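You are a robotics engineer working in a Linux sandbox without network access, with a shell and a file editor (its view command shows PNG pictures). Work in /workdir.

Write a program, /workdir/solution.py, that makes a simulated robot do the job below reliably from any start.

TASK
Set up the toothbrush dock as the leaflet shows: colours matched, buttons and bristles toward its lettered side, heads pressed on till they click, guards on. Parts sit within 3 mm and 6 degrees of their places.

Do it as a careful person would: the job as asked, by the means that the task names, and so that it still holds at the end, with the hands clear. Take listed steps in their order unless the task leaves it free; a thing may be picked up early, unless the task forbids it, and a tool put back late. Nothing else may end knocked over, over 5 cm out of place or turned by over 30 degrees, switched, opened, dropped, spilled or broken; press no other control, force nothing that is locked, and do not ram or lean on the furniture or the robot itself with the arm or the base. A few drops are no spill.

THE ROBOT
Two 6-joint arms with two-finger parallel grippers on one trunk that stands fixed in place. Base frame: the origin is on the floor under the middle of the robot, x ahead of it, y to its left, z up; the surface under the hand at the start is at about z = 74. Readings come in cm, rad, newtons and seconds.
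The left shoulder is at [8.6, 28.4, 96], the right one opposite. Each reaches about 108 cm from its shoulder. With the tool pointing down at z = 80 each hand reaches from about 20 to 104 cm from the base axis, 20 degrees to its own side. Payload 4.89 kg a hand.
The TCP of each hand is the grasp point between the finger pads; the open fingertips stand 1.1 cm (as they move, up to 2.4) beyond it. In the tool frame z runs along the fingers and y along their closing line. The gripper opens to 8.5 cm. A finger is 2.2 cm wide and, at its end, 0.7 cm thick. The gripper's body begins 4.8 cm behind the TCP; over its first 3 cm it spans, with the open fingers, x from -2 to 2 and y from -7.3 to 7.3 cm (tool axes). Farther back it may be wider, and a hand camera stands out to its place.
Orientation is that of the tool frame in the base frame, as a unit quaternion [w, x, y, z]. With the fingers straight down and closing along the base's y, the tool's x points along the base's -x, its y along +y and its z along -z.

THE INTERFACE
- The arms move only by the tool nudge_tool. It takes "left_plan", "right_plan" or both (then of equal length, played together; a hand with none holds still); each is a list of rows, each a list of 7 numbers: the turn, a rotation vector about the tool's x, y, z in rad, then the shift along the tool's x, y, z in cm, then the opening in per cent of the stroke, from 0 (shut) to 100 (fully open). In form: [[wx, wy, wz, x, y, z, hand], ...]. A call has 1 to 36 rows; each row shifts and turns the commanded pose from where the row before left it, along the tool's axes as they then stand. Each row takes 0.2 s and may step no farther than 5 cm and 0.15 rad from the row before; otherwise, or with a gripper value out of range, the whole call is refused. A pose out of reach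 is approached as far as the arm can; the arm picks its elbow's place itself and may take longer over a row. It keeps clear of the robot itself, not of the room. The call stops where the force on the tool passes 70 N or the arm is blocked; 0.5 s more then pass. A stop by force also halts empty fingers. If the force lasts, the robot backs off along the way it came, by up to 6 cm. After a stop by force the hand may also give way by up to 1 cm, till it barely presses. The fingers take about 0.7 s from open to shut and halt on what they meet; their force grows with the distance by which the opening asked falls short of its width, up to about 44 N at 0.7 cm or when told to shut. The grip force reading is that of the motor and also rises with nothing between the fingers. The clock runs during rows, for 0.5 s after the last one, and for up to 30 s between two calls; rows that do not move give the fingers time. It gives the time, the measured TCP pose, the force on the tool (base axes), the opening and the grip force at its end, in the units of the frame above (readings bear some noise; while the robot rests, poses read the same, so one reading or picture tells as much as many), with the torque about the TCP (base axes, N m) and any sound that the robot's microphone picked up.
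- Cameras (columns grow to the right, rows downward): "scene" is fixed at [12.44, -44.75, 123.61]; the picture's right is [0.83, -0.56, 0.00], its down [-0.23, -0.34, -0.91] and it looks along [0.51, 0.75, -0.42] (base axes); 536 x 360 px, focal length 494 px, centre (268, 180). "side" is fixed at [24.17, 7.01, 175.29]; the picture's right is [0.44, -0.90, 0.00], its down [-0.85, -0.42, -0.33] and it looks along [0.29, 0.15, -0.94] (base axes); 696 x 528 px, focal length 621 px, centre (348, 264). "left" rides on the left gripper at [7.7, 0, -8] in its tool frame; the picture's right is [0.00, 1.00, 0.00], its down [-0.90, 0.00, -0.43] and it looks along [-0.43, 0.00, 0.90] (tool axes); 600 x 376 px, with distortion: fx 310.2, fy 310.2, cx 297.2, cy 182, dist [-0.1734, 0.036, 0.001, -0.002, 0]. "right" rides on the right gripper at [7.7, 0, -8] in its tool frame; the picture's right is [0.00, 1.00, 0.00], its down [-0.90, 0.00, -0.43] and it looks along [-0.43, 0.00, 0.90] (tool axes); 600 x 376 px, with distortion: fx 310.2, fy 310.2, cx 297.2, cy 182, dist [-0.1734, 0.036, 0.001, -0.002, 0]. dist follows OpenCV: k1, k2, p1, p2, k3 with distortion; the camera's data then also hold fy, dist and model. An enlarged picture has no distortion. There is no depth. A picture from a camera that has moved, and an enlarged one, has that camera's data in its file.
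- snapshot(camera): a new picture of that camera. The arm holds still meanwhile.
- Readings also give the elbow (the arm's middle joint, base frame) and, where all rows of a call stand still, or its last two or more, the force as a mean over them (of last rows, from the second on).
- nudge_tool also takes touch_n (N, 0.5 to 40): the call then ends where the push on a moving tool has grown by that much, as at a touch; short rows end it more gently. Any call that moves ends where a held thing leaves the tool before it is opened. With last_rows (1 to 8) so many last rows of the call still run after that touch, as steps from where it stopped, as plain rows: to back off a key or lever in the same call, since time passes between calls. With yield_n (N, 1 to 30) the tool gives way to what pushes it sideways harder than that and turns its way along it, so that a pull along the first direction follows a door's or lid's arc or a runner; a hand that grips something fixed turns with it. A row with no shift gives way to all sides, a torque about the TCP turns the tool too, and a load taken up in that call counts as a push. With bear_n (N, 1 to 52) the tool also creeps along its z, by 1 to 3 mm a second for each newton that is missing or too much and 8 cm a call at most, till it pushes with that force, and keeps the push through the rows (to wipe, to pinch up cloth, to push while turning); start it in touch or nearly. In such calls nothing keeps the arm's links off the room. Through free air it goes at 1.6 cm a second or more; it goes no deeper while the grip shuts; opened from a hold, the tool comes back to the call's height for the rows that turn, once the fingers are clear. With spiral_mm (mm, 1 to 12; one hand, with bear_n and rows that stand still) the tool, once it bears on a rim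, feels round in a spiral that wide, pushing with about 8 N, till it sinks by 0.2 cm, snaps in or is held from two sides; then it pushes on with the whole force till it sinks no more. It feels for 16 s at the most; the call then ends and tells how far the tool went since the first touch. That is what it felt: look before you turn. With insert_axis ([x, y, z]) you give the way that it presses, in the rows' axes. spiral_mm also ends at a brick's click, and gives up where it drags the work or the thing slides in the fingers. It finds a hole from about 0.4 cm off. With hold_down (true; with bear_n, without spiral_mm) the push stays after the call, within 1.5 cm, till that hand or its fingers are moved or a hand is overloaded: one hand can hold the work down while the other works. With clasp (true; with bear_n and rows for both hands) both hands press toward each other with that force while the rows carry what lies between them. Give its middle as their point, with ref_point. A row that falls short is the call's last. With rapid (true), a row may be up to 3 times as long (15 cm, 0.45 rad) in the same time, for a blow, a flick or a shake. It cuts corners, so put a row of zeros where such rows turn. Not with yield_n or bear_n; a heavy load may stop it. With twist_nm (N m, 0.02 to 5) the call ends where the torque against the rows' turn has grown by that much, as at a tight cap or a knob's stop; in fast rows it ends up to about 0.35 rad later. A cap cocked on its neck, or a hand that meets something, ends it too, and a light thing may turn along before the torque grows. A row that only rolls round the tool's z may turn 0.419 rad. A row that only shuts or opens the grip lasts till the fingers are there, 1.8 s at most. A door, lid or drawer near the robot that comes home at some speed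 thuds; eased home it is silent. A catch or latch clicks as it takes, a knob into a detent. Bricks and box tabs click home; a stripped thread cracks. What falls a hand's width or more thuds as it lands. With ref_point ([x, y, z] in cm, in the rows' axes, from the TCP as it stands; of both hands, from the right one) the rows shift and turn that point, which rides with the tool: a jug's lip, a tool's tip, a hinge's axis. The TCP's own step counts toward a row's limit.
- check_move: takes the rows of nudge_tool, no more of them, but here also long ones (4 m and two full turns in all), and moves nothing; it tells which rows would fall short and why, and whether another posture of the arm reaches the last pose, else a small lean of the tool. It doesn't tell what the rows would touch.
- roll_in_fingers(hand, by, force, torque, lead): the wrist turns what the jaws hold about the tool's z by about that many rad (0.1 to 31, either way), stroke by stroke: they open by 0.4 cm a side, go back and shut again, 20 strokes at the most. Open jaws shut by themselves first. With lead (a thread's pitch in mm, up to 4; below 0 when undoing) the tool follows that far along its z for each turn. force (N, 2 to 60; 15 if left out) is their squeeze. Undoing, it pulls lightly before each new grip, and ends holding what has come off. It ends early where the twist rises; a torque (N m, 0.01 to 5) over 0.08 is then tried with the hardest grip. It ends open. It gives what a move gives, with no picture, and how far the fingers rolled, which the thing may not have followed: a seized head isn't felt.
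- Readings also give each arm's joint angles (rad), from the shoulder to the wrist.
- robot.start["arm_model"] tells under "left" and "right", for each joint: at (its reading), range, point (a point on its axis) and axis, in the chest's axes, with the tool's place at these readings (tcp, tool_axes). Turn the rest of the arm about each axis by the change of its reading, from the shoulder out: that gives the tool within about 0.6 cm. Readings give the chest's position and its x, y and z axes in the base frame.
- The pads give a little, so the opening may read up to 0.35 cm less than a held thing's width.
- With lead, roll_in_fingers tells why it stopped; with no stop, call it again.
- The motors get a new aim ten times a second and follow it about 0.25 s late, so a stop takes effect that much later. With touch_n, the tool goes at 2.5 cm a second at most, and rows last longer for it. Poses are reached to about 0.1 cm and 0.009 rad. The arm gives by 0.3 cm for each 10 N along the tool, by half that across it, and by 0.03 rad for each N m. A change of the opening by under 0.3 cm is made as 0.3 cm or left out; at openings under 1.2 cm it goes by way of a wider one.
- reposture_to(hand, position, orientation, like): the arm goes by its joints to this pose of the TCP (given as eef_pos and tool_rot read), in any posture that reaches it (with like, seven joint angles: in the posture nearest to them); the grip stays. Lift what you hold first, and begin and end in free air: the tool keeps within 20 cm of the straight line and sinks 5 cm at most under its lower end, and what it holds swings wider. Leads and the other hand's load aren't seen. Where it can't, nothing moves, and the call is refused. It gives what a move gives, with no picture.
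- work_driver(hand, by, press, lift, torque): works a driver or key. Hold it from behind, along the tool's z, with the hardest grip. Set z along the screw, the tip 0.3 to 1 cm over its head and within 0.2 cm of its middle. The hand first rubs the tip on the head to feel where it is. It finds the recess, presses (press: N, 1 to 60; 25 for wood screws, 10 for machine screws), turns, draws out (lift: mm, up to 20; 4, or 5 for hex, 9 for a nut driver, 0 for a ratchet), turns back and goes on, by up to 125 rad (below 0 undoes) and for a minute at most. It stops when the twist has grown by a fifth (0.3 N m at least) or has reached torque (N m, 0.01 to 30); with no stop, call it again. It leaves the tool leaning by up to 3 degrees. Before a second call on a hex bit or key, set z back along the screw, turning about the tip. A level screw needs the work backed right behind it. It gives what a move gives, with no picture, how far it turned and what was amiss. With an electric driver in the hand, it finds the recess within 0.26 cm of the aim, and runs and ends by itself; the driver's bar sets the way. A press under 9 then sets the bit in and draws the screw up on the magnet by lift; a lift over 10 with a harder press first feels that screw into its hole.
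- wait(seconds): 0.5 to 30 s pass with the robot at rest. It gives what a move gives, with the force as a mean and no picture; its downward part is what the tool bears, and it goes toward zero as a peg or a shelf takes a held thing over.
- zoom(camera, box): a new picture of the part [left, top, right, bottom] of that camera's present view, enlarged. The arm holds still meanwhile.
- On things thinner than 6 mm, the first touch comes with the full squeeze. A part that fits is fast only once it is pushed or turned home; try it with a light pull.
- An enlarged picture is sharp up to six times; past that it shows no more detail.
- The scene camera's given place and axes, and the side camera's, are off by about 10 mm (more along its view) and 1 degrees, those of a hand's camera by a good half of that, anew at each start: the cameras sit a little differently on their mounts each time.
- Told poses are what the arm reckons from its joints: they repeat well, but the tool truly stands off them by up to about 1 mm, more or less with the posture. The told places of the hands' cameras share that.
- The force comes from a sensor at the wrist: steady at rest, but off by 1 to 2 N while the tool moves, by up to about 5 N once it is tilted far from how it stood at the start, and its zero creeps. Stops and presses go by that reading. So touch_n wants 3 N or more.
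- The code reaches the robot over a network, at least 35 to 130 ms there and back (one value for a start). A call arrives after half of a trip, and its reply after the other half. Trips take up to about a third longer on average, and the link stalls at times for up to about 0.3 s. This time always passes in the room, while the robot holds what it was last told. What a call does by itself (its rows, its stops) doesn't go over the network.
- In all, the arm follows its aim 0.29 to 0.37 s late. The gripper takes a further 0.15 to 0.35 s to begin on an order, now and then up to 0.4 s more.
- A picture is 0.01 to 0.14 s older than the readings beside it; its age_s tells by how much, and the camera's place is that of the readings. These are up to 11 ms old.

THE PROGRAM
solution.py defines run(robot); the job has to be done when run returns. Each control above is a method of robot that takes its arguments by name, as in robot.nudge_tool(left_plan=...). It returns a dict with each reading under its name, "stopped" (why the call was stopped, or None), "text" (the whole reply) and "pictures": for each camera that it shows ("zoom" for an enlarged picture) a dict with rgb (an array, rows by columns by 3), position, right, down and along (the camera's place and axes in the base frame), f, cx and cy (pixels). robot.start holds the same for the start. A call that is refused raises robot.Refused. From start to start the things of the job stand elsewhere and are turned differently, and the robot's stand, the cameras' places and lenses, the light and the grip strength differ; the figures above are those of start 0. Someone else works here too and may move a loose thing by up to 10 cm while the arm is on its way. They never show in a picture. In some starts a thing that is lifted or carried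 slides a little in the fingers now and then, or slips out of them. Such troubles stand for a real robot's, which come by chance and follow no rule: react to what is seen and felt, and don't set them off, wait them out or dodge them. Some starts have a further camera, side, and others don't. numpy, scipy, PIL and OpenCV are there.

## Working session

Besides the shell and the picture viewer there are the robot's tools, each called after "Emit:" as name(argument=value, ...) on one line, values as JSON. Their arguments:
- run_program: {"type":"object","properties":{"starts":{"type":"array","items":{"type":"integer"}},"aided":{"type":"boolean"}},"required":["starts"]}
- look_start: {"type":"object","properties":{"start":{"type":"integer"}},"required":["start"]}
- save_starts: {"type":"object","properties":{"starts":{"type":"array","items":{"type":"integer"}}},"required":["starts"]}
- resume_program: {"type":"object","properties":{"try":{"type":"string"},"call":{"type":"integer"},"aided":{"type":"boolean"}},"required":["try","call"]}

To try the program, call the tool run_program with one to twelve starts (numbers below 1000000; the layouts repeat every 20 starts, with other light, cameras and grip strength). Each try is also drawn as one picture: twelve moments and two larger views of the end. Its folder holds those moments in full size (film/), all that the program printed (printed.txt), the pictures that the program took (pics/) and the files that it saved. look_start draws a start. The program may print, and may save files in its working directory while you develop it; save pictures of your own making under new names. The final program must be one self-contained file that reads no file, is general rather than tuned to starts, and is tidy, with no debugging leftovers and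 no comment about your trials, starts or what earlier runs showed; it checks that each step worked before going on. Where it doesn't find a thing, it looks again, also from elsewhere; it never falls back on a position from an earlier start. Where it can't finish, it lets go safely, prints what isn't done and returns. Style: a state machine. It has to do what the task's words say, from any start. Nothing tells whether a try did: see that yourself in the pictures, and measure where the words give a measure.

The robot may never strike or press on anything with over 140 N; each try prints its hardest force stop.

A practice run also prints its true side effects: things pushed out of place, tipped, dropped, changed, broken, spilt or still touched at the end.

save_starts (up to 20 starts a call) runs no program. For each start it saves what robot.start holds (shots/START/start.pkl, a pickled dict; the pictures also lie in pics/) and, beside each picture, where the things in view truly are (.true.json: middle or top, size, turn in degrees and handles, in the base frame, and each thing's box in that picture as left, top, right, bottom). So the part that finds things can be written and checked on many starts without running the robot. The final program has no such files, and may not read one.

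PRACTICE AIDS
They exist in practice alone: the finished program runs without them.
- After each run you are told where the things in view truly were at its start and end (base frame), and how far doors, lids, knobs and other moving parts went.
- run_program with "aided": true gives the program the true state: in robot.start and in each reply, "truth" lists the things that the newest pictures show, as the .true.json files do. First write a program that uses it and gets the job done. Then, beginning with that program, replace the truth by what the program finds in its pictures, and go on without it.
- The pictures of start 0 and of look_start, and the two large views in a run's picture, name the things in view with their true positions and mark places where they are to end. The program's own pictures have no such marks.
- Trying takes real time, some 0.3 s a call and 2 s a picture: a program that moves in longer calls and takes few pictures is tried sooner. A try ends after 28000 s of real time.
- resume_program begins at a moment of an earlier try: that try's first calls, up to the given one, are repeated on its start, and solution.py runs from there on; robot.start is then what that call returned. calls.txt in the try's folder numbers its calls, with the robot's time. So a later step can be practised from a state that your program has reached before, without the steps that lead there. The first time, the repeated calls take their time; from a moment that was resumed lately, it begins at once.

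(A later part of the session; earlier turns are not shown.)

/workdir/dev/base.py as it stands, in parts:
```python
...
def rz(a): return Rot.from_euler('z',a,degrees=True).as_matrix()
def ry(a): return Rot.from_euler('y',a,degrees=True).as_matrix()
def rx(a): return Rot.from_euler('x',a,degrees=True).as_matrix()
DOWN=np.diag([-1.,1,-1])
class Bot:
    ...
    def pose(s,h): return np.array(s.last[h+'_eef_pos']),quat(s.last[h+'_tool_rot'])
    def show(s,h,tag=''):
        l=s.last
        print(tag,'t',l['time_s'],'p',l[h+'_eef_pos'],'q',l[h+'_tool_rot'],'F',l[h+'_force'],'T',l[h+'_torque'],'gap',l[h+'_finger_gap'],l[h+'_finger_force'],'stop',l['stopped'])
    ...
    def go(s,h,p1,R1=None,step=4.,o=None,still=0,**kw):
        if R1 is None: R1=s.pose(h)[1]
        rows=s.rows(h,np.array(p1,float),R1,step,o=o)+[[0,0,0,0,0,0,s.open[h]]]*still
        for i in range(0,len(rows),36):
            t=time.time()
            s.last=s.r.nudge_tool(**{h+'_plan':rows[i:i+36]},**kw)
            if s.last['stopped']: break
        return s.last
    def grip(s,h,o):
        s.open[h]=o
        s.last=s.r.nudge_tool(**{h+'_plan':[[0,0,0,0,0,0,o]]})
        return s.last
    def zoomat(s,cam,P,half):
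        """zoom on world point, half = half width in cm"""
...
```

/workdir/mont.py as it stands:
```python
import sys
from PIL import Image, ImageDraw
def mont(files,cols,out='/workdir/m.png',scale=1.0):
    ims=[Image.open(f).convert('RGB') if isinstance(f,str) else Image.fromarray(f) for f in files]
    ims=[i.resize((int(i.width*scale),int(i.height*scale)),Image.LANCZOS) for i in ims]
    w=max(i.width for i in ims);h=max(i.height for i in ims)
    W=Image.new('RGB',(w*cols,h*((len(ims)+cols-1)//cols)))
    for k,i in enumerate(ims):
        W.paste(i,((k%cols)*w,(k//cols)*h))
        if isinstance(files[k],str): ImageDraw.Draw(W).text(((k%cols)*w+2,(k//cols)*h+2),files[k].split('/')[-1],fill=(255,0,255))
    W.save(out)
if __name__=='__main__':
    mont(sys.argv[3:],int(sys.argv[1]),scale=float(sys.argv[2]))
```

View /workdir/m.png

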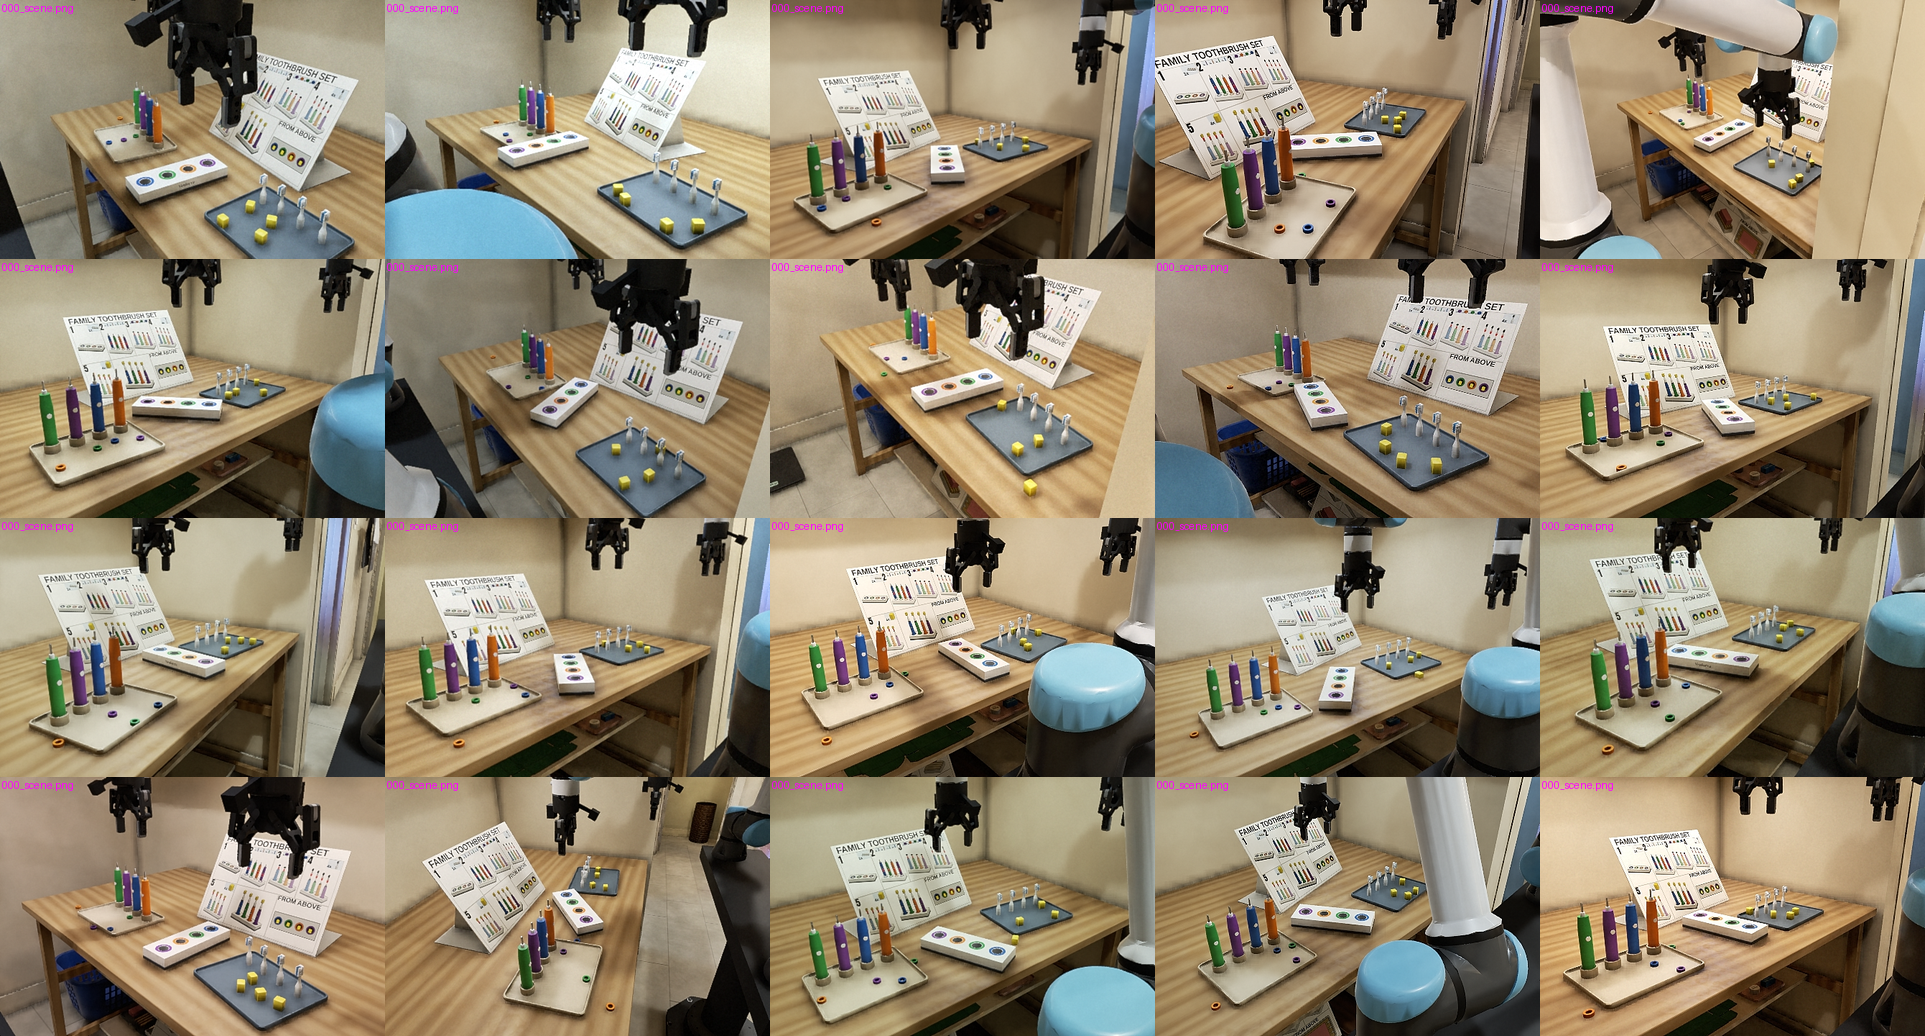

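View /workdir/runs/003_start0/film.png

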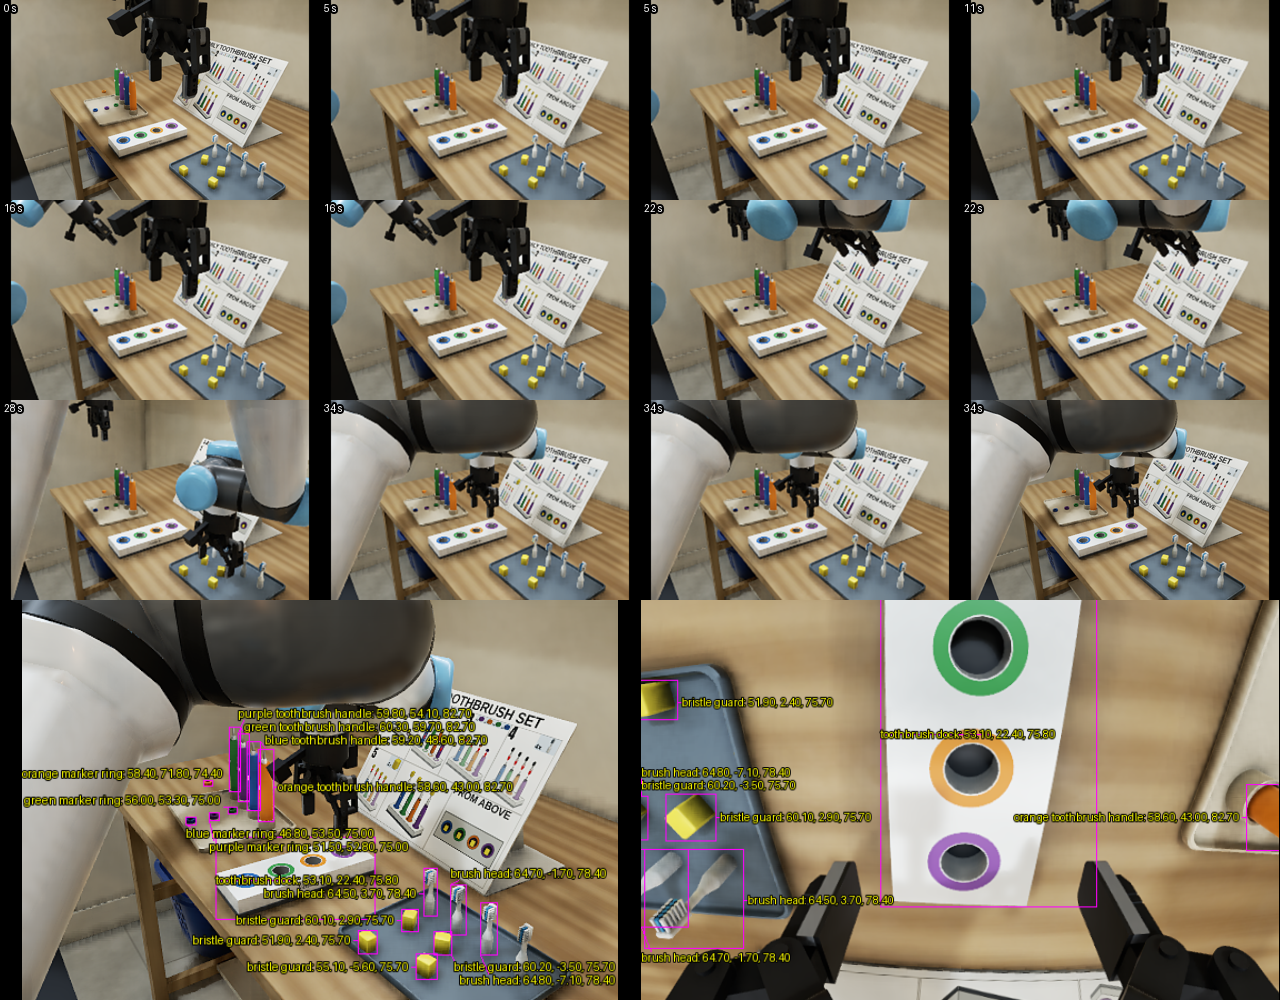

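```bash
cd /workdir; cat > dev/ortho.py <<'E'
import pickle,numpy as np,cv2,sys
sys.path.insert(0,'/workdir')
from mont import mont
ims=[]
for s in range(20):
    d=pickle.load(open(f'/workdir/shots/{s}/start.pkl','rb')); p=d['pictures']['side']
    k=3.2
    xs=110-np.arange(int(85*k))/k; ys=95-np.arange(int(155*k))/k
    X,Y=np.meshgrid(xs,ys,indexing='ij'); P=np.stack([X,Y,np.full_like(X,74)],-1)-p['position']
    z=P@p['along']; u=P@p['right']/z*p['f']+p['cx']; v=P@p['down']/z*p['f']+p['cy']
    im=cv2.remap(p['rgb'],u.astype('f4'),v.astype('f4'),cv2.INTER_LINEAR)
    for y in range(-60,100,20):
        cv2.line(im,(int((95-y)*k),0),(int((95-y)*k),8),(255,0,0)); cv2.putText(im,str(y),(int((95-y)*k),18),0,.35,(255,0,0))
    for x in range(40,110,20):
        cv2.line(im,(0,int((110-x)*k)),(8,int((110-x)*k)),(255,0,0)); cv2.putText(im,str(x),(9,int((110-x)*k)),0,.35,(255,0,0))
    for x in range(40,110,20):
        for y in range(-60,100,20): cv2.circle(im,(int((95-y)*k),int((110-x)*k)),1,(255,0,0),-1)
    cv2.putText(im,str(s),(30,260),0,.7,(0,255,0),2)
    ims.append(im)
mont(ims,4)
E
python3 dev/ortho.py
```

```text
(no output)
```

View /workdir/m.png

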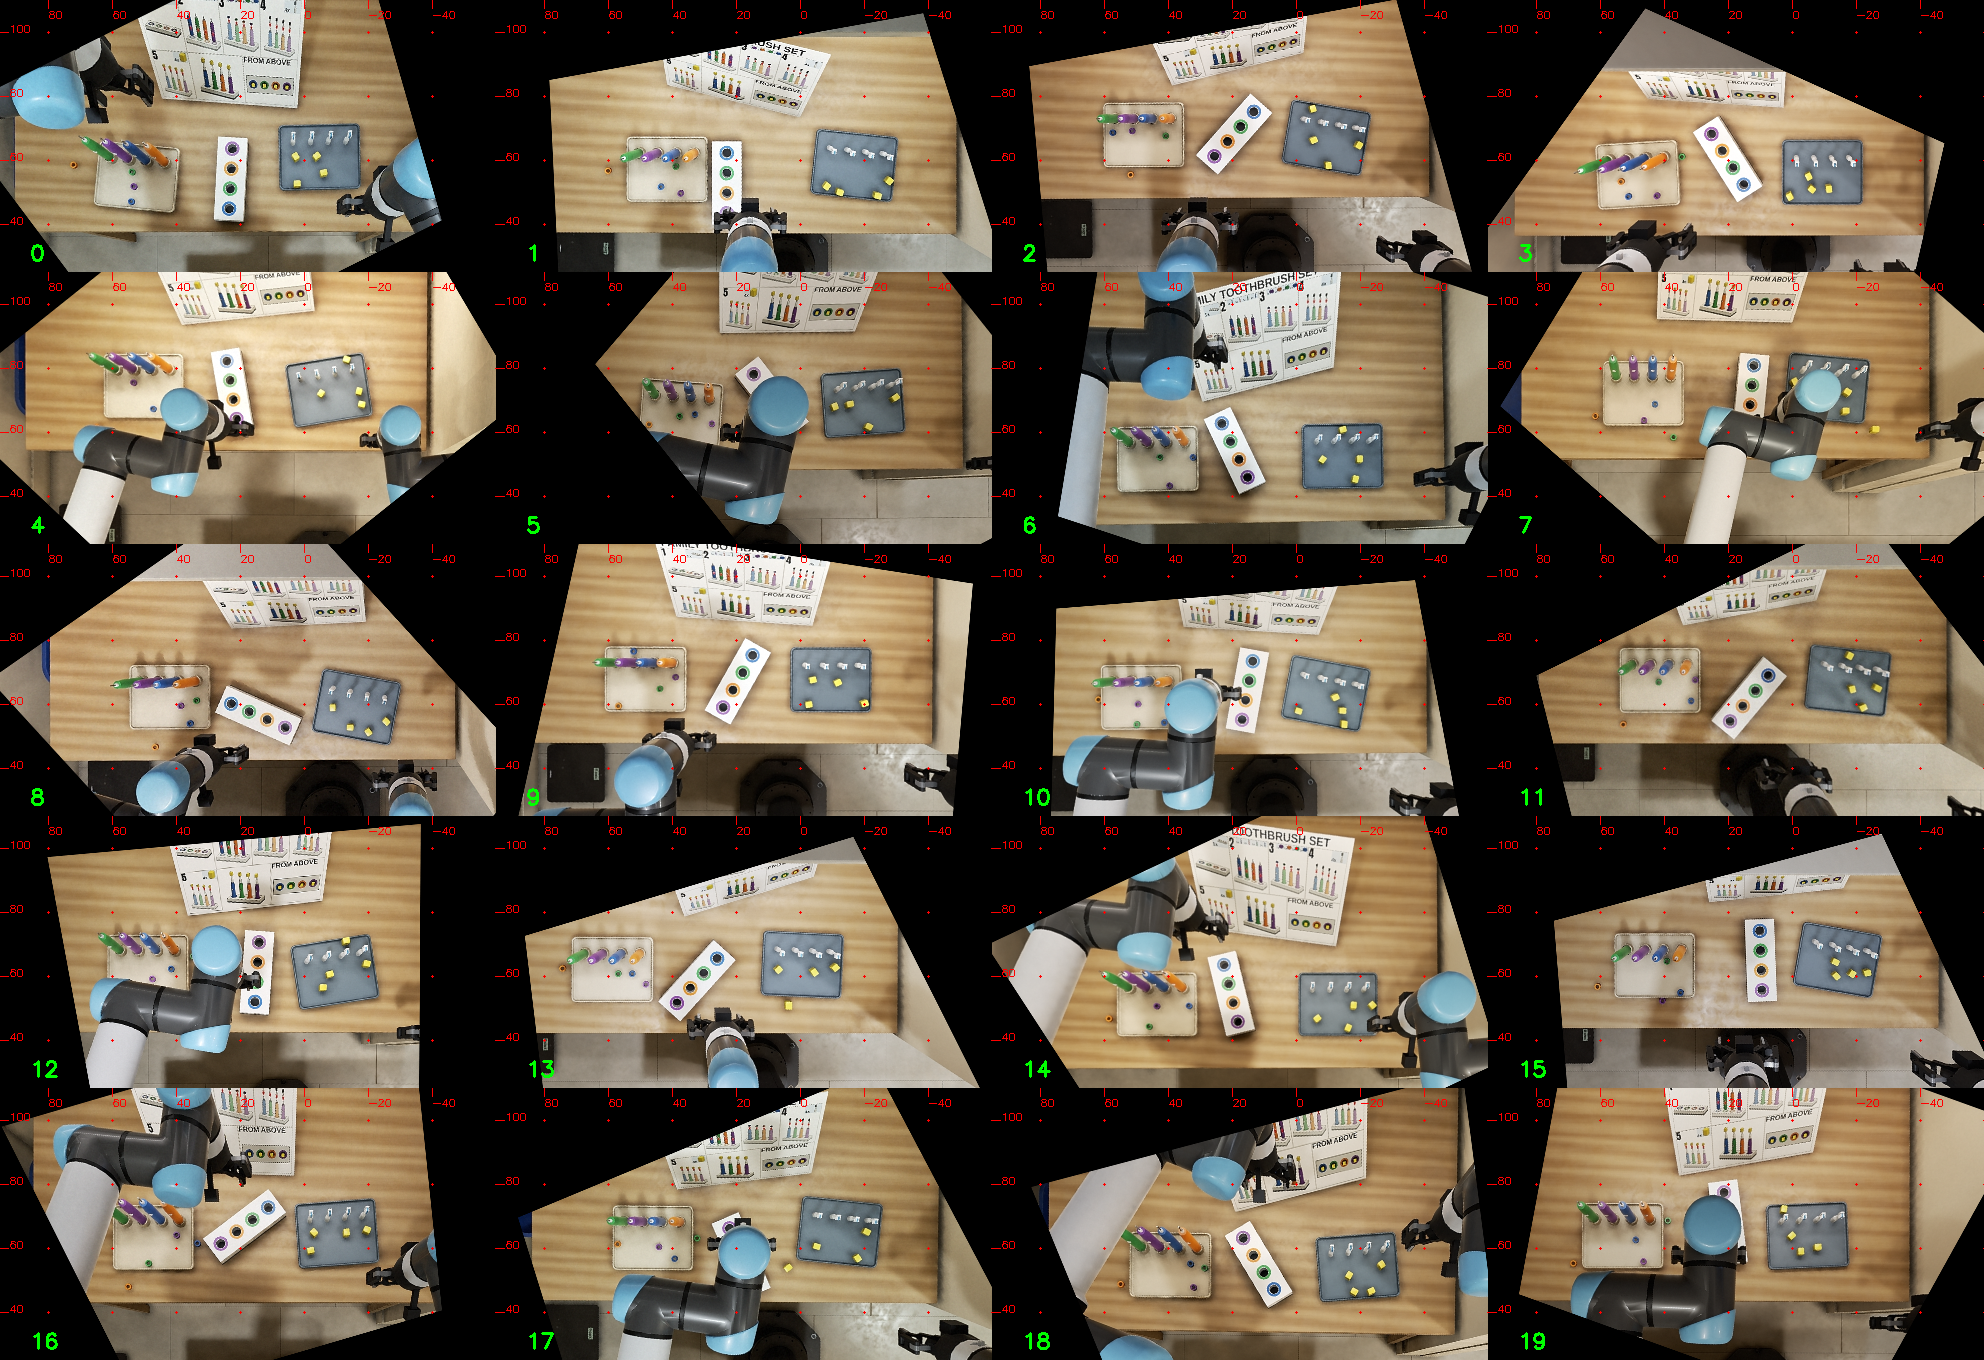

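```bash
cd /workdir; cat > dev/e2.py <<'E'
def run(robot):
    b=Bot(robot); L='left'
    b.go('right',[24,-21,118],DOWN); b.show('right')
    D=np.array([53.1,22.4,77.6]); shots=[]
    def look(yaw,tilt,dist,off=(0,0,0),roll=0):
        R=rz(yaw)@DOWN@ry(tilt)@rx(roll)
        al=R@np.array([-.43,0,.903]); al2=R@np.array([-.33,0,.944])
        c=D+np.array(off)-al2*dist
        b.go(L,c-R@np.array([7.7,0,-8]),R,still=1)
        p=robot.snapshot(camera=L)['pictures'][L]
        z=robot.zoom(camera=L,box=[0,0,600,376])['pictures']['zoom']
        shots.append((b.pose(L),b.last['left_joint angles'],p,z))
    for a in [(0,0,30),(0,20,22),(0,-15,26),(45,10,24),(90,0,22),(90,25,20),(135,10,26),(90,10,30),(0,0,30),(-45,10,24),(-90,0,22),(-90,25,20),(-135,10,26),(-90,10,30),(0,10,24,(0,0,0),20),(0,10,24,(0,0,0),-20)]:
        look(*a)
    pickle.dump(shots,open('calib0.pkl','wb'))
    b.go(L,[50,12,95],DOWN,still=1); b.show(L)
    for ax in range(3):
        out=[]
        for i in range(10):
            r=[0,0,0,0,0,0,100]; r[3+ax]=0.02
            b.last=robot.nudge_tool(left_plan=[r]); out.append(b.last['left_eef_pos'])
        print(np.array(out).T)
    for o in (100,50,30,15,0):
        b.go(L,[43,12,78],DOWN,o=o,still=4)
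        b.go(L,[43,12,73],DOWN,step=.15,touch_n=4); b.show(L,f'touch {o}')
        b.last=robot.nudge_tool(left_plan=[[0,0,0,0,0,0,o]]*3); b.show(L,'  still')
        if o==0:
            for i in range(4):
                b.last=robot.nudge_tool(left_plan=[[0,0,0,0,0,0.2,o]]+[[0,0,0,0,0,0,o]]*3); b.show(L,'  push')
            for i in range(3):
                b.last=robot.nudge_tool(left_plan=[[0,0,0,0,0,0,o]]*3); b.show(L,'  still')
        b.go(L,[43,12,79],DOWN)
        robot.snapshot(camera=L)
    b.go(L,[43,12,100],DOWN)
    robot.snapshot(camera='scene'); robot.snapshot(camera='side')
E
cat dev/base.py dev/e2.py > solution.py
```

```text
(no output)
```

Emit:
run_program(starts=[0])

```text
start 0: the program ran to its end; ended at 122 s after 115 calls; force stops 0; side effects: none; picture: runs/004_start0/film.png
truly, at the start (base frame, cm): toothbrush dock middle [53.1, 22.4, 75.8], turned -3.0 degrees; blue toothbrush handle middle [59.2, 48.6, 82.7], turned -96.0 degrees; blue marker ring middle [46.8, 53.5, 75.0], turned -128.0 degrees; bristle guard middle [60.2, -3.5, 75.7], turned -143.0 degrees; green toothbrush handle middle [60.3, 59.7, 82.7], turned -96.0 degrees; green marker ring middle [56.0, 53.3, 75.0], turned -102.0 degrees; bristle guard middle [51.9, 2.4, 75.7], turned 1.0 degrees; orange toothbrush handle middle [58.6, 43.0, 82.7], turned -96.0 degrees; orange marker ring middle [58.4, 71.8, 74.4], turned -109.0 degrees; bristle guard middle [55.1, -5.6, 75.7], turned -169.0 degrees; purple toothbrush handle middle [59.8, 54.1, 82.7], turned -96.0 degrees; purple marker ring middle [51.5, 52.8, 75.0], turned 138.0 degrees; bristle guard middle [60.1, 2.9, 75.7], turned -58.0 degrees; brush head middle [64.5, 3.7, 78.4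], turned -89.0 degrees; brush head middle [64.7, -1.7, 78.4], turned -89.0 degrees; brush head middle [64.8, -7.1, 78.4], turned -89.0 degrees
truly, at the end (base frame, cm): toothbrush dock middle [53.1, 22.4, 75.8], turned -3.0 degrees; blue toothbrush handle middle [59.2, 48.6, 82.7], turned -96.0 degrees; blue marker ring middle [46.8, 53.5, 75.0], turned -128.0 degrees; bristle guard middle [60.2, -3.5, 75.7], turned -143.0 degrees; green toothbrush handle middle [60.3, 59.7, 82.7], turned -96.0 degrees; green marker ring middle [56.0, 53.3, 75.0], turned -102.0 degrees; bristle guard middle [51.9, 2.4, 75.7], turned 1.0 degrees; orange toothbrush handle middle [58.6, 43.0, 82.7], turned -96.0 degrees; orange marker ring middle [58.4, 71.8, 74.4], turned -109.0 degrees; bristle guard middle [55.1, -5.6, 75.7], turned -169.0 degrees; purple toothbrush handle middle [59.8, 54.1, 82.7], turned -96.0 degrees; purple marker ring middle [51.5, 52.8, 75.0], turned 138.0 degrees; bristle guard middle [60.1, 2.9, 75.7], turned -58.0 degrees; brush head middle [64.5, 3.7, 78.4], turned -89.0 degrees; brush head middle [64.7, -1.7, 78.4], turned -89.0 degrees; brush head middle [64.8, -7.1, 78.4], turned -89.0 degrees
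ap 4.24 0.0 stop stopped in row 15 (left hand): the force on the tool changed by as much as was asked; the commanded pose now lies on the row's line, as far along as the tool got
  still t 86.7 p [43.0, 11.93, 76.21] q [-0.003, 0.0, 1.0, 0.001] F [-0.1, 0.7, 0.4] T [-0.08, 0.0, -0.01] gap 4.24 0.2 stop None
touch 30 t 93.0 p [43.06, 12.01, 76.37] q [-0.002, 0.0, 1.0, 0.001] F [0.2, 1.3, 0.7] T [-0.16, -0.02, 0.0] gap 2.56 0.1 stop stopped in row 14 (left hand): the force on the tool changed by as much as was asked; the commanded pose now lies on the row's line, as far along as the tool got
  still t 94.3 p [43.05, 12.01, 76.37] q [-0.003, 0.0, 1.0, 0.001] F [0.0, 1.4, 0.5] T [-0.18, -0.01, -0.01] gap 2.56 0.0 stop None
touch 15 t 100.3 p [43.01, 12.01, 76.41] q [-0.003, 0.0, 1.0, 0.001] F [0.0, 0.3, 0.2] T [-0.05, 0.0, 0.0] gap 1.24 0.1 stop stopped in row 13 (left hand): the force on the tool changed by as much as was asked; the commanded pose now lies on the row's line, as far along as the tool got
  still t 101.6 p [43.01, 12.01, 76.41] q [-0.003, 0.0, 1.0, 0.001] F [0.0, 0.2, -0.2] T [-0.01, 0.02, -0.01] gap 1.24 0.0 stop None
touch 0 t 107.7 p [42.93, 11.98, 76.37] q [-0.002, 0.0, 1.0, 0.001] F [-0.1, 0.0, 0.3] T [-0.05, -0.03, -0.02] gap 0.0 35.3 stop stopped in row 13 (left hand): the force on the tool changed by as much as was asked; the commanded pose now lies on the row's line, as far along as the tool got
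  still t 109.0 p [42.93, 11.98, 76.37] q [-0.002, 0.0, 1.0, 0.001] F [-0.2, 0.2, 0.1] T [-0.04, -0.01, -0.02] gap 0.0 35.5 stop None
  push t 110.6 p [42.93, 11.98, 76.37] q [-0.001, 0.0, 1.0, 0.001] F [-1.5, 0.8, 5.2] T [-0.03, -0.03, -0.01] gap 0.0 35.7 stop None
  push t 112.1 p [42.93, 11.98, 76.36] q [-0.001, 0.0, 1.0, 0.001] F [-2.6, 1.6, 10.8] T [-0.02, 0.01, 0.0] gap 0.0 35.6 stop None
  push t 113.7 p [42.93, 11.98, 76.36] q [-0.001, 0.0, 1.0, 0.001] F [-3.9, 2.4, 16.0] T [-0.02, 0.03, -0.02] gap 0.0 35.3 stop None
  push t 115.2 p [42.93, 11.97, 76.36] q [-0.001, 0.0, 1.0, 0.001] F [-5.3, 3.1, 21.9] T [0.01, 0.04, -0.01] gap 0.0 35.7 stop None
  still t 116.6 p [42.93, 11.97, 76.36] q [-0.001, 0.0, 1.0, 0.001] F [-5.1, 3.2, 21.9] T [0.0, 0.06, -0.01] gap 0.0 35.6 stop None
  still t 117.9 p [42.93, 11.97, 76.36] q [-0.001, 0.0, 1.0, 0.001] F [-5.0, 3.3, 21.8] T [-0.02, 0.07, 0.01] gap 0.0 35.1 stop None
  still t 119.3 p [42.93, 11.97, 76.36] q [-0.001, 0.0, 1.0, 0.001] F [-5.3, 3.0, 21.7] T [0.0, 0.04, -0.01] gap 0.0 35.7 stop None
```

```bash
cd /workdir; d=$(ls -d runs/* | tail -1); ls $d; cut -c1-190 $d/printed.txt | head -24
```

```text
calib0.pkl
calls.txt
film
film.png
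pics
printed.txt
solution.py
 t 1.8 p [23.98, -21.0, 117.93] q [0.001, 0.0, 1.0, 0.002] F [-0.3, -0.1, -0.7] T [0.02, -0.04, -0.02] gap 8.52 0.0 stop None
 t 41.3 p [50.04, 12.0, 94.99] q [0.0, 0.001, 1.0, 0.003] F [0.2, 0.4, -0.1] T [-0.04, 0.03, -0.02] gap 8.52 0.1 stop None
[[50.05 50.05 50.05 49.97 49.97 49.93 49.94 49.94 49.94 49.84]
 [12.01 12.01 12.01 12.06 12.05 12.01 12.01 12.01 12.01 12.07]
 [94.98 94.98 94.98 94.98 94.99 94.99 94.99 94.99 94.99 94.97]]
[[49.85 49.85 49.85 49.85 49.85 49.85 49.83 49.83 49.83 49.83]
 [12.07 12.07 12.07 12.07 12.07 12.07 12.19 12.18 12.18 12.18]
 [94.98 94.98 94.98 94.98 94.98 94.98 94.98 94.97 94.97 94.97]]
[[49.83 49.83 49.86 49.84 49.84 49.84 49.86 49.86 49.86 49.86]
 [12.18 12.18 12.24 12.21 12.21 12.21 12.21 12.21 12.21 12.21]
 [94.97 94.98 94.87 94.9  94.9  94.9  94.79 94.8  94.8  94.8 ]]
touch 100 t 77.8 p [42.98, 11.99, 75.08] q [-0.001, 0.0, 1.0, -0.002] F [-0.3, -0.3, 0.1] T [0.04, -0.03, 0.0] gap 8.52 0.1 stop stopped in row 22 (left hand): the force on the tool changed 
  still t 79.1 p [42.98, 11.99, 75.08] q [-0.001, 0.0, 1.0, -0.002] F [-0.4, -0.2, 0.1] T [0.04, -0.04, -0.01] gap 8.52 0.0 stop None
touch 50 t 85.4 p [43.0, 11.93, 76.21] q [-0.003, 0.0, 1.0, 0.001] F [0.2, 0.5, 0.2] T [-0.06, 0.0, 0.0] gap 4.24 0.0 stop stopped in row 15 (left hand): the force on the tool changed by as 
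  still t 86.7 p [43.0, 11.93, 76.21] q [-0.003, 0.0, 1.0, 0.001] F [-0.1, 0.7, 0.4] T [-0.08, 0.0, -0.01] gap 4.24 0.2 stop None
touch 30 t 93.0 p [43.06, 12.01, 76.37] q [-0.002, 0.0, 1.0, 0.001] F [0.2, 1.3, 0.7] T [-0.16, -0.02, 0.0] gap 2.56 0.1 stop stopped in row 14 (left hand): the force on the tool changed by 
  still t 94.3 p [43.05, 12.01, 76.37] q [-0.003, 0.0, 1.0, 0.001] F [0.0, 1.4, 0.5] T [-0.18, -0.01, -0.01] gap 2.56 0.0 stop None
touch 15 t 100.3 p [43.01, 12.01, 76.41] q [-0.003, 0.0, 1.0, 0.001] F [0.0, 0.3, 0.2] T [-0.05, 0.0, 0.0] gap 1.24 0.1 stop stopped in row 13 (left hand): the force on the tool changed by a
  still t 101.6 p [43.01, 12.01, 76.41] q [-0.003, 0.0, 1.0, 0.001] F [0.0, 0.2, -0.2] T [-0.01, 0.02, -0.01] gap 1.24 0.0 stop None
touch 0 t 107.7 p [42.93, 11.98, 76.37] q [-0.002, 0.0, 1.0, 0.001] F [-0.1, 0.0, 0.3] T [-0.05, -0.03, -0.02] gap 0.0 35.3 stop stopped in row 13 (left hand): the force on the tool changed 
  still t 109.0 p [42.93, 11.98, 76.37] q [-0.002, 0.0, 1.0, 0.001] F [-0.2, 0.2, 0.1] T [-0.04, -0.01, -0.02] gap 0.0 35.5 stop None
  push t 110.6 p [42.93, 11.98, 76.37] q [-0.001, 0.0, 1.0, 0.001] F [-1.5, 0.8, 5.2] T [-0.03, -0.03, -0.01] gap 0.0 35.7 stop None
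  push t 112.1 p [42.93, 11.98, 76.36] q [-0.001, 0.0, 1.0, 0.001] F [-2.6, 1.6, 10.8] T [-0.02, 0.01, 0.0] gap 0.0 35.6 stop None
  push t 113.7 p [42.93, 11.98, 76.36] q [-0.001, 0.0, 1.0, 0.001] F [-3.9, 2.4, 16.0] T [-0.02, 0.03, -0.02] gap 0.0 35.3 stop None
```

```bash
cd /workdir; python3 - <<'E'
import pickle,numpy as np
from mont import mont
from scipy.spatial.transform import Rotation as Rot
np.set_printoptions(precision=4,suppress=True,linewidth=200)
S=pickle.load(open('runs/004_start0/calib0.pkl','rb'))
for (p,R),j,a,z in S[:16:3]:
    A=np.array([a['right'],a['down'],a['along']]).T
    print(R.T@(a['position']-p),Rot.from_matrix(R.T@A).as_rotvec(),z['f'],z['cx'],z['cy'],z['rgb'].shape,z['position']-a['position'])
print({k:v for k,v in z.items() if k!='rgb'})
mont([S[i][k]['rgb'] for i in (0,4,6) for k in (2,3)],3)
E
cat runs/003_start0/pics/0{17,43}_zoom.json
```

```text
[ 7.75   -0.0155 -8.03  ] [-0.3485 -0.3478  1.5408] 245.2 293.3 183.1 (377, 600, 3) [0. 0. 0.]
[ 7.7657  0.0403 -8.008 ] [-0.3497 -0.3495  1.5396] 245.2 293.3 183.1 (377, 600, 3) [-0.01  0.    0.  ]
[ 7.6913  0.0498 -8.0069] [-0.3502 -0.3481  1.541 ] 245.2 293.3 183.1 (377, 600, 3) [0. 0. 0.]
[ 7.7245 -0.069  -7.9825] [-0.35   -0.3504  1.5403] 245.2 293.3 183.1 (377, 600, 3) [0. 0. 0.]
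[ 7.634  -0.0426 -8.0136] [-0.3489 -0.3487  1.541 ] 245.2 293.3 183.1 (377, 600, 3) [-0.01  0.    0.  ]
[ 7.719  -0.0461 -7.9932] [-0.3499 -0.3485  1.5399] 245.2 293.3 183.1 (377, 600, 3) [-0.01 -0.01  0.  ]
{'position': array([48.9 , 14.58, 99.93]), 'right': array([0.0604, 0.9408, 0.3334]), 'down': array([ 0.9589, -0.1474,  0.2424]), 'along': array([ 0.2771,  0.3051, -0.9111]), 'f': 245.2, 'cx': 293.3, 'cy': 183.1, 'age_s': 0.119}
{"position": [38.88, 43.02, 89.2], "right": [0.0031, 1.0, -0.0017], "down": [0.4121, 0.0003, 0.9112], "along": [0.9112, -0.0036, -0.4121], "f": 1605.6, "cx": 299.7, "cy": -521.2, "age_s": 0.106}{"position": [50.35, 21.9, 93.02], "right": [-0.0032, 1.0, 0.0068], "down": [0.9034, -0.0, 0.4287], "along": [0.4287, 0.0075, -0.9034], "f": 1825.9, "cx": 282.3, "cy": 388.2, "age_s": 0.134}
```

View /workdir/m.png

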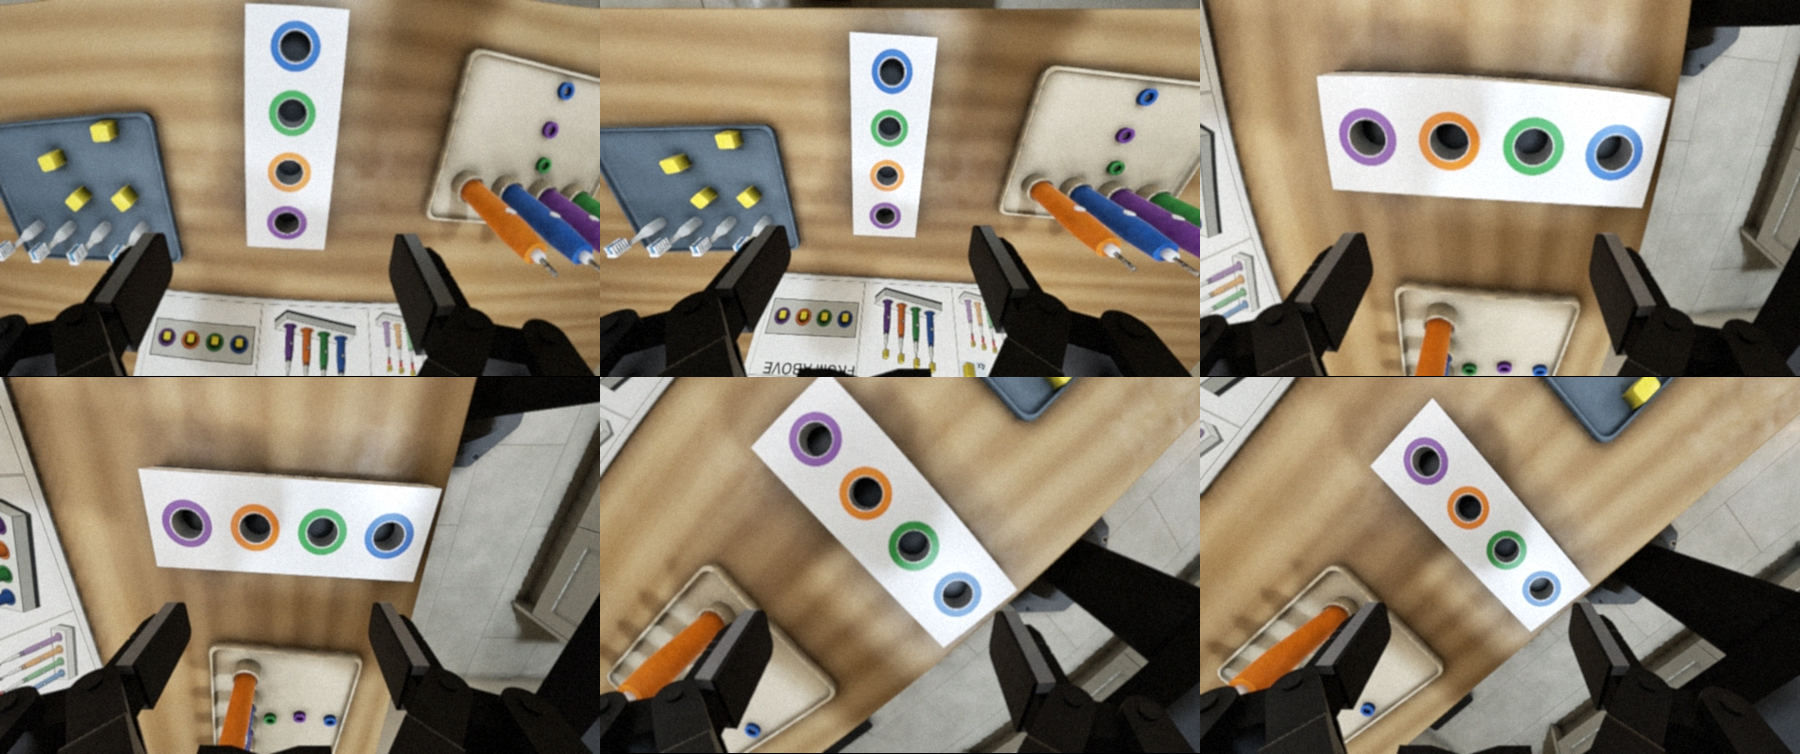

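```bash
cd /workdir; cat > dev/cal.py <<'E'
import pickle,numpy as np,cv2
from scipy.spatial.transform import Rotation as Rot
from scipy.optimize import least_squares
from scipy.ndimage import map_coordinates
np.set_printoptions(precision=3,suppress=True,linewidth=200)
S=pickle.load(open('runs/004_start0/calib0.pkl','rb'))
def chroma(rgb):
    f=cv2.GaussianBlur(rgb.astype('f4'),(0,0),.6); return f.max(2)-f.min(2)
def cam(pic,c):
    A=np.array([pic['right'],pic['down'],pic['along']]).T; A=Rot.from_matrix(A).as_matrix()
    return pic['position']+A@c[:3],A@Rot.from_rotvec(c[3:6]).as_matrix()
def proj(pic,c,P):
    p,A=cam(pic,c); v=(P-p)@A; x=v[...,:2]/v[...,2:]
    if 'dist' in pic:
        k1,k2,p1,p2,_=pic['dist']; r2=(x**2).sum(-1,keepdims=True); a,b=x[...,:1],x[...,1:]
        x=x*(1+k1*r2+k2*r2*r2)+np.concatenate([2*p1*a*b+p2*(r2+2*a*a),p1*(r2+2*b*b)+2*p2*a*b],-1)
    return x*pic['f']+[pic['cx'],pic['cy']]
th=np.linspace(0,2*np.pi,40,endpoint=False)
def model(d,dr=0):
    x,y,z,yaw,pitch,r=d
    c=np.array([[x+k*pitch*np.cos(yaw),y+k*pitch*np.sin(yaw),z] for k in(-1.5,-.5,.5,1.5)])
    return (c[:,None]+(r+dr)*np.stack([np.cos(th),np.sin(th),0*th],1)).reshape(-1,3)
for which in (2,3):
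  pics=[s[which] for s in S]; ch=[chroma(p['rgb']) for p in pics]
  x=np.r_[np.zeros(6),53.1,22.4,77.6,np.radians(-3),5.6,2.2]
  for w in (10,6,3,2,2):
    obs=[]
    for p,C in zip(pics,ch):
        u=proj(p,x[:6],model(x[6:])); n=proj(p,x[:6],model(x[6:],.01))-u
        t=np.roll(u.reshape(4,-1,2),-1,1)-np.roll(u.reshape(4,-1,2),1,1); t=t.reshape(-1,2); n2=np.c_[t[:,1],-t[:,0]]; n=n2*np.sign((n2*n).sum(1))[:,None]; n/=np.linalg.norm(n,axis=1)[:,None]
        s=np.arange(-w,w+.01,.25); q=u[:,None]+s[None,:,None]*n[:,None]
        g=-np.gradient(map_coordinates(C,[q[...,1],q[...,0]],order=3,mode='nearest'),axis=1)
        k=g.argmax(1); ok=(g.max(1)>2)&(k>0)&(k<len(s)-1)
        obs.append((u+s[k][:,None]*n,n,ok))
    def res(x): return np.concatenate([(((proj(p,x[:6],model(x[6:]))-e)*n).sum(1)*ok) for p,(e,n,ok) in zip(pics,obs)])
    r=least_squares(res,x,loss='soft_l1',f_scale=.5); x=r.x
  print(which,x[:3],np.degrees(x[3:6]),x[6:9],np.degrees(x[9]),x[10:],np.median(abs(r.fun)))
  for p,(e,n,ok),s in zip(pics,obs,S):
    f=lambda d:((proj(p,x[:6],model(np.r_[x[6:10]+d,x[10:]]))-e)*n).sum(1)*ok
    rr=least_squares(f,np.zeros(4),loss='soft_l1',f_scale=.5)
    print('  ',(rr.x[:3]*10).round(2),round(np.degrees(rr.x[3]),2),round(np.median(abs(rr.fun)),2),end=';')
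  print()
E
python3 dev/cal.py
```

```text
2 [0.673 0.372 0.039] [ 0.005  0.024 -0.298] [52.935 22.386 77.619] -2.8664119308084928 [5.989 2.148] 0.24965627449504263
   [ 0.08 -0.08 -0.34] -0.03 0.16;   [ 0.28 -0.1   0.12] -0.0 0.16;   [ 0.04  0.34 -0.61] -0.05 0.14;   [-0.1   0.17  0.33] 0.01 0.12;   [-0.14  0.17  0.06] -0.01 0.19;   [ 0.1  -0.49 -0.14] 0.03 0.14;   [-0.11  0.04 -0.13] -0.02 0.2;   [ 0.07 -0.08  0.12] 0.06 0.19;   [-0.14 -0.02 -0.32] -0.0 0.11;   [ 0.09 -0.04 -0.19] 0.03 0.14;   [0.01 0.11 0.02] 0.05 0.11;   [-0.08 -0.05  0.13] -0.01 0.21;   [-0.13  0.07  0.2 ] 0.09 0.18;   [-0.02  0.15  0.31] -0.11 0.16;   [ 0.26 -0.15 -0.09] 0.04 0.13;   [ 0.31  0.03 -0.38] -0.03 0.16;
3 [ 0.655  0.376 -0.011] [ 0.046  0.092 -0.407] [52.935 22.386 77.613] -2.7592674260247247 [6.005 2.14 ] 0.24932308560866245
   [-0.05 -0.1  -0.09] -0.04 0.13;   [0.14 0.02 0.35] 0.02 0.24;   [ 0.06  0.23 -0.34] -0.05 0.12;   [-0.11  0.14  0.28] -0.01 0.13;   [-0.15  0.04  0.22] 0.03 0.12;   [ 0.15 -0.26 -0.08] 0.02 0.17;   [-0.1  -0.06  0.04] -0.02 0.21;   [ 0.01 -0.03 -0.01] 0.01 0.04;   [-0.09 -0.01 -0.46] 0.02 0.13;   [ 0.03 -0.03 -0.1 ] 0.03 0.08;   [ 0.02  0.05 -0.04] 0.05 0.09;   [0.06 0.   0.01] -0.01 0.26;   [-0.22  0.1  -0.18] -0.02 0.12;   [-0.03  0.16  0.41] -0.08 0.19;   [ 0.22 -0.03  0.28] 0.03 0.2;   [ 0.19 -0.05 -0.37] 0.01 0.16;
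```

```bash
cd /workdir; cat > dev/e3.py <<'E'
def run(robot):
    b=Bot(robot); L='left'; Rr='right'; out={}
    b.go(Rr,[24,-21,118],DOWN)
    b.go(Rr,[32,-15,112],rx(90)@DOWN); b.show(Rr)
    pr,RR=b.pose(Rr); C=pr+RR@np.array([7.7,0,-8]); ax=RR@np.array([-.43,0,.903])
    def zo(name,cam,P,half):
        out[name]=(b.pose(L),b.zoomat(cam,P,half)['pictures']['zoom'])
    for name,P,zg,o,yaw,length,half in (('head',[64.35,3.7],82.4,30,0,7.8,7),('guard',[59.95,2.9],78.0,45,32,3.4,4),('ring',[51.35,52.8],77.15,45,0,2.5,4),('handle',[58.45,43.0],87.5,55,90,12.9,14)):
        R=rz(yaw)@DOWN
        b.go(L,[P[0],P[1],105],R,o=o)
        b.go(L,[P[0],P[1],zg+6],R,still=1)
        zo(name+'_pre',L,[*P,zg-length/2],half)
        b.go(L,[P[0],P[1],zg],R,step=2,still=1)
        b.grip(L,0); b.show(L,name)
        zo(name+'_grip',L,[*P,zg-length/2],half)
        b.go(L,[P[0],P[1],110],R,still=1); b.show(L)
        zo(name+'_held',L,[*P,110-length/2],half)
        Q=C+ax*(24 if name!='handle' else 30)
        for k,y in enumerate((-25.5,64.5)):
            b.go(L,Q+[0,0,length/2],rz(y)@DOWN,still=1)
            zo(f'{name}_side{k}',Rr,Q,half*1.1)
        b.go(L,Q+ax*10+[0,0,length/2],rz(0)@DOWN,still=1)
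        R2=rz(-25.5)@rx(-90)@DOWN
        b.go(L,Q+ax*(length-3),R2,still=1); b.show(L)
        zo(name+'_under',Rr,Q-ax*3,2.5)
        b.go(L,Q+ax*(length-3)+[0,0,1],rz(-10)@R2,still=1)
        zo(name+'_under2',Rr,Q-ax*3,2.5)
        b.go(L,Q+ax*18,DOWN)
        b.go(L,[P[0],P[1],110],R)
        b.go(L,[P[0],P[1],zg+2.5],R)
        b.go(L,[P[0],P[1],zg-.3],R,step=.2,touch_n=4); b.show(L,'back')
        b.grip(L,o)
        b.go(L,[P[0],P[1],105],R)
    pickle.dump(out,open('parts.pkl','wb'))
E
cat dev/base.py dev/e3.py > solution.py
```

```text
(no output)
```

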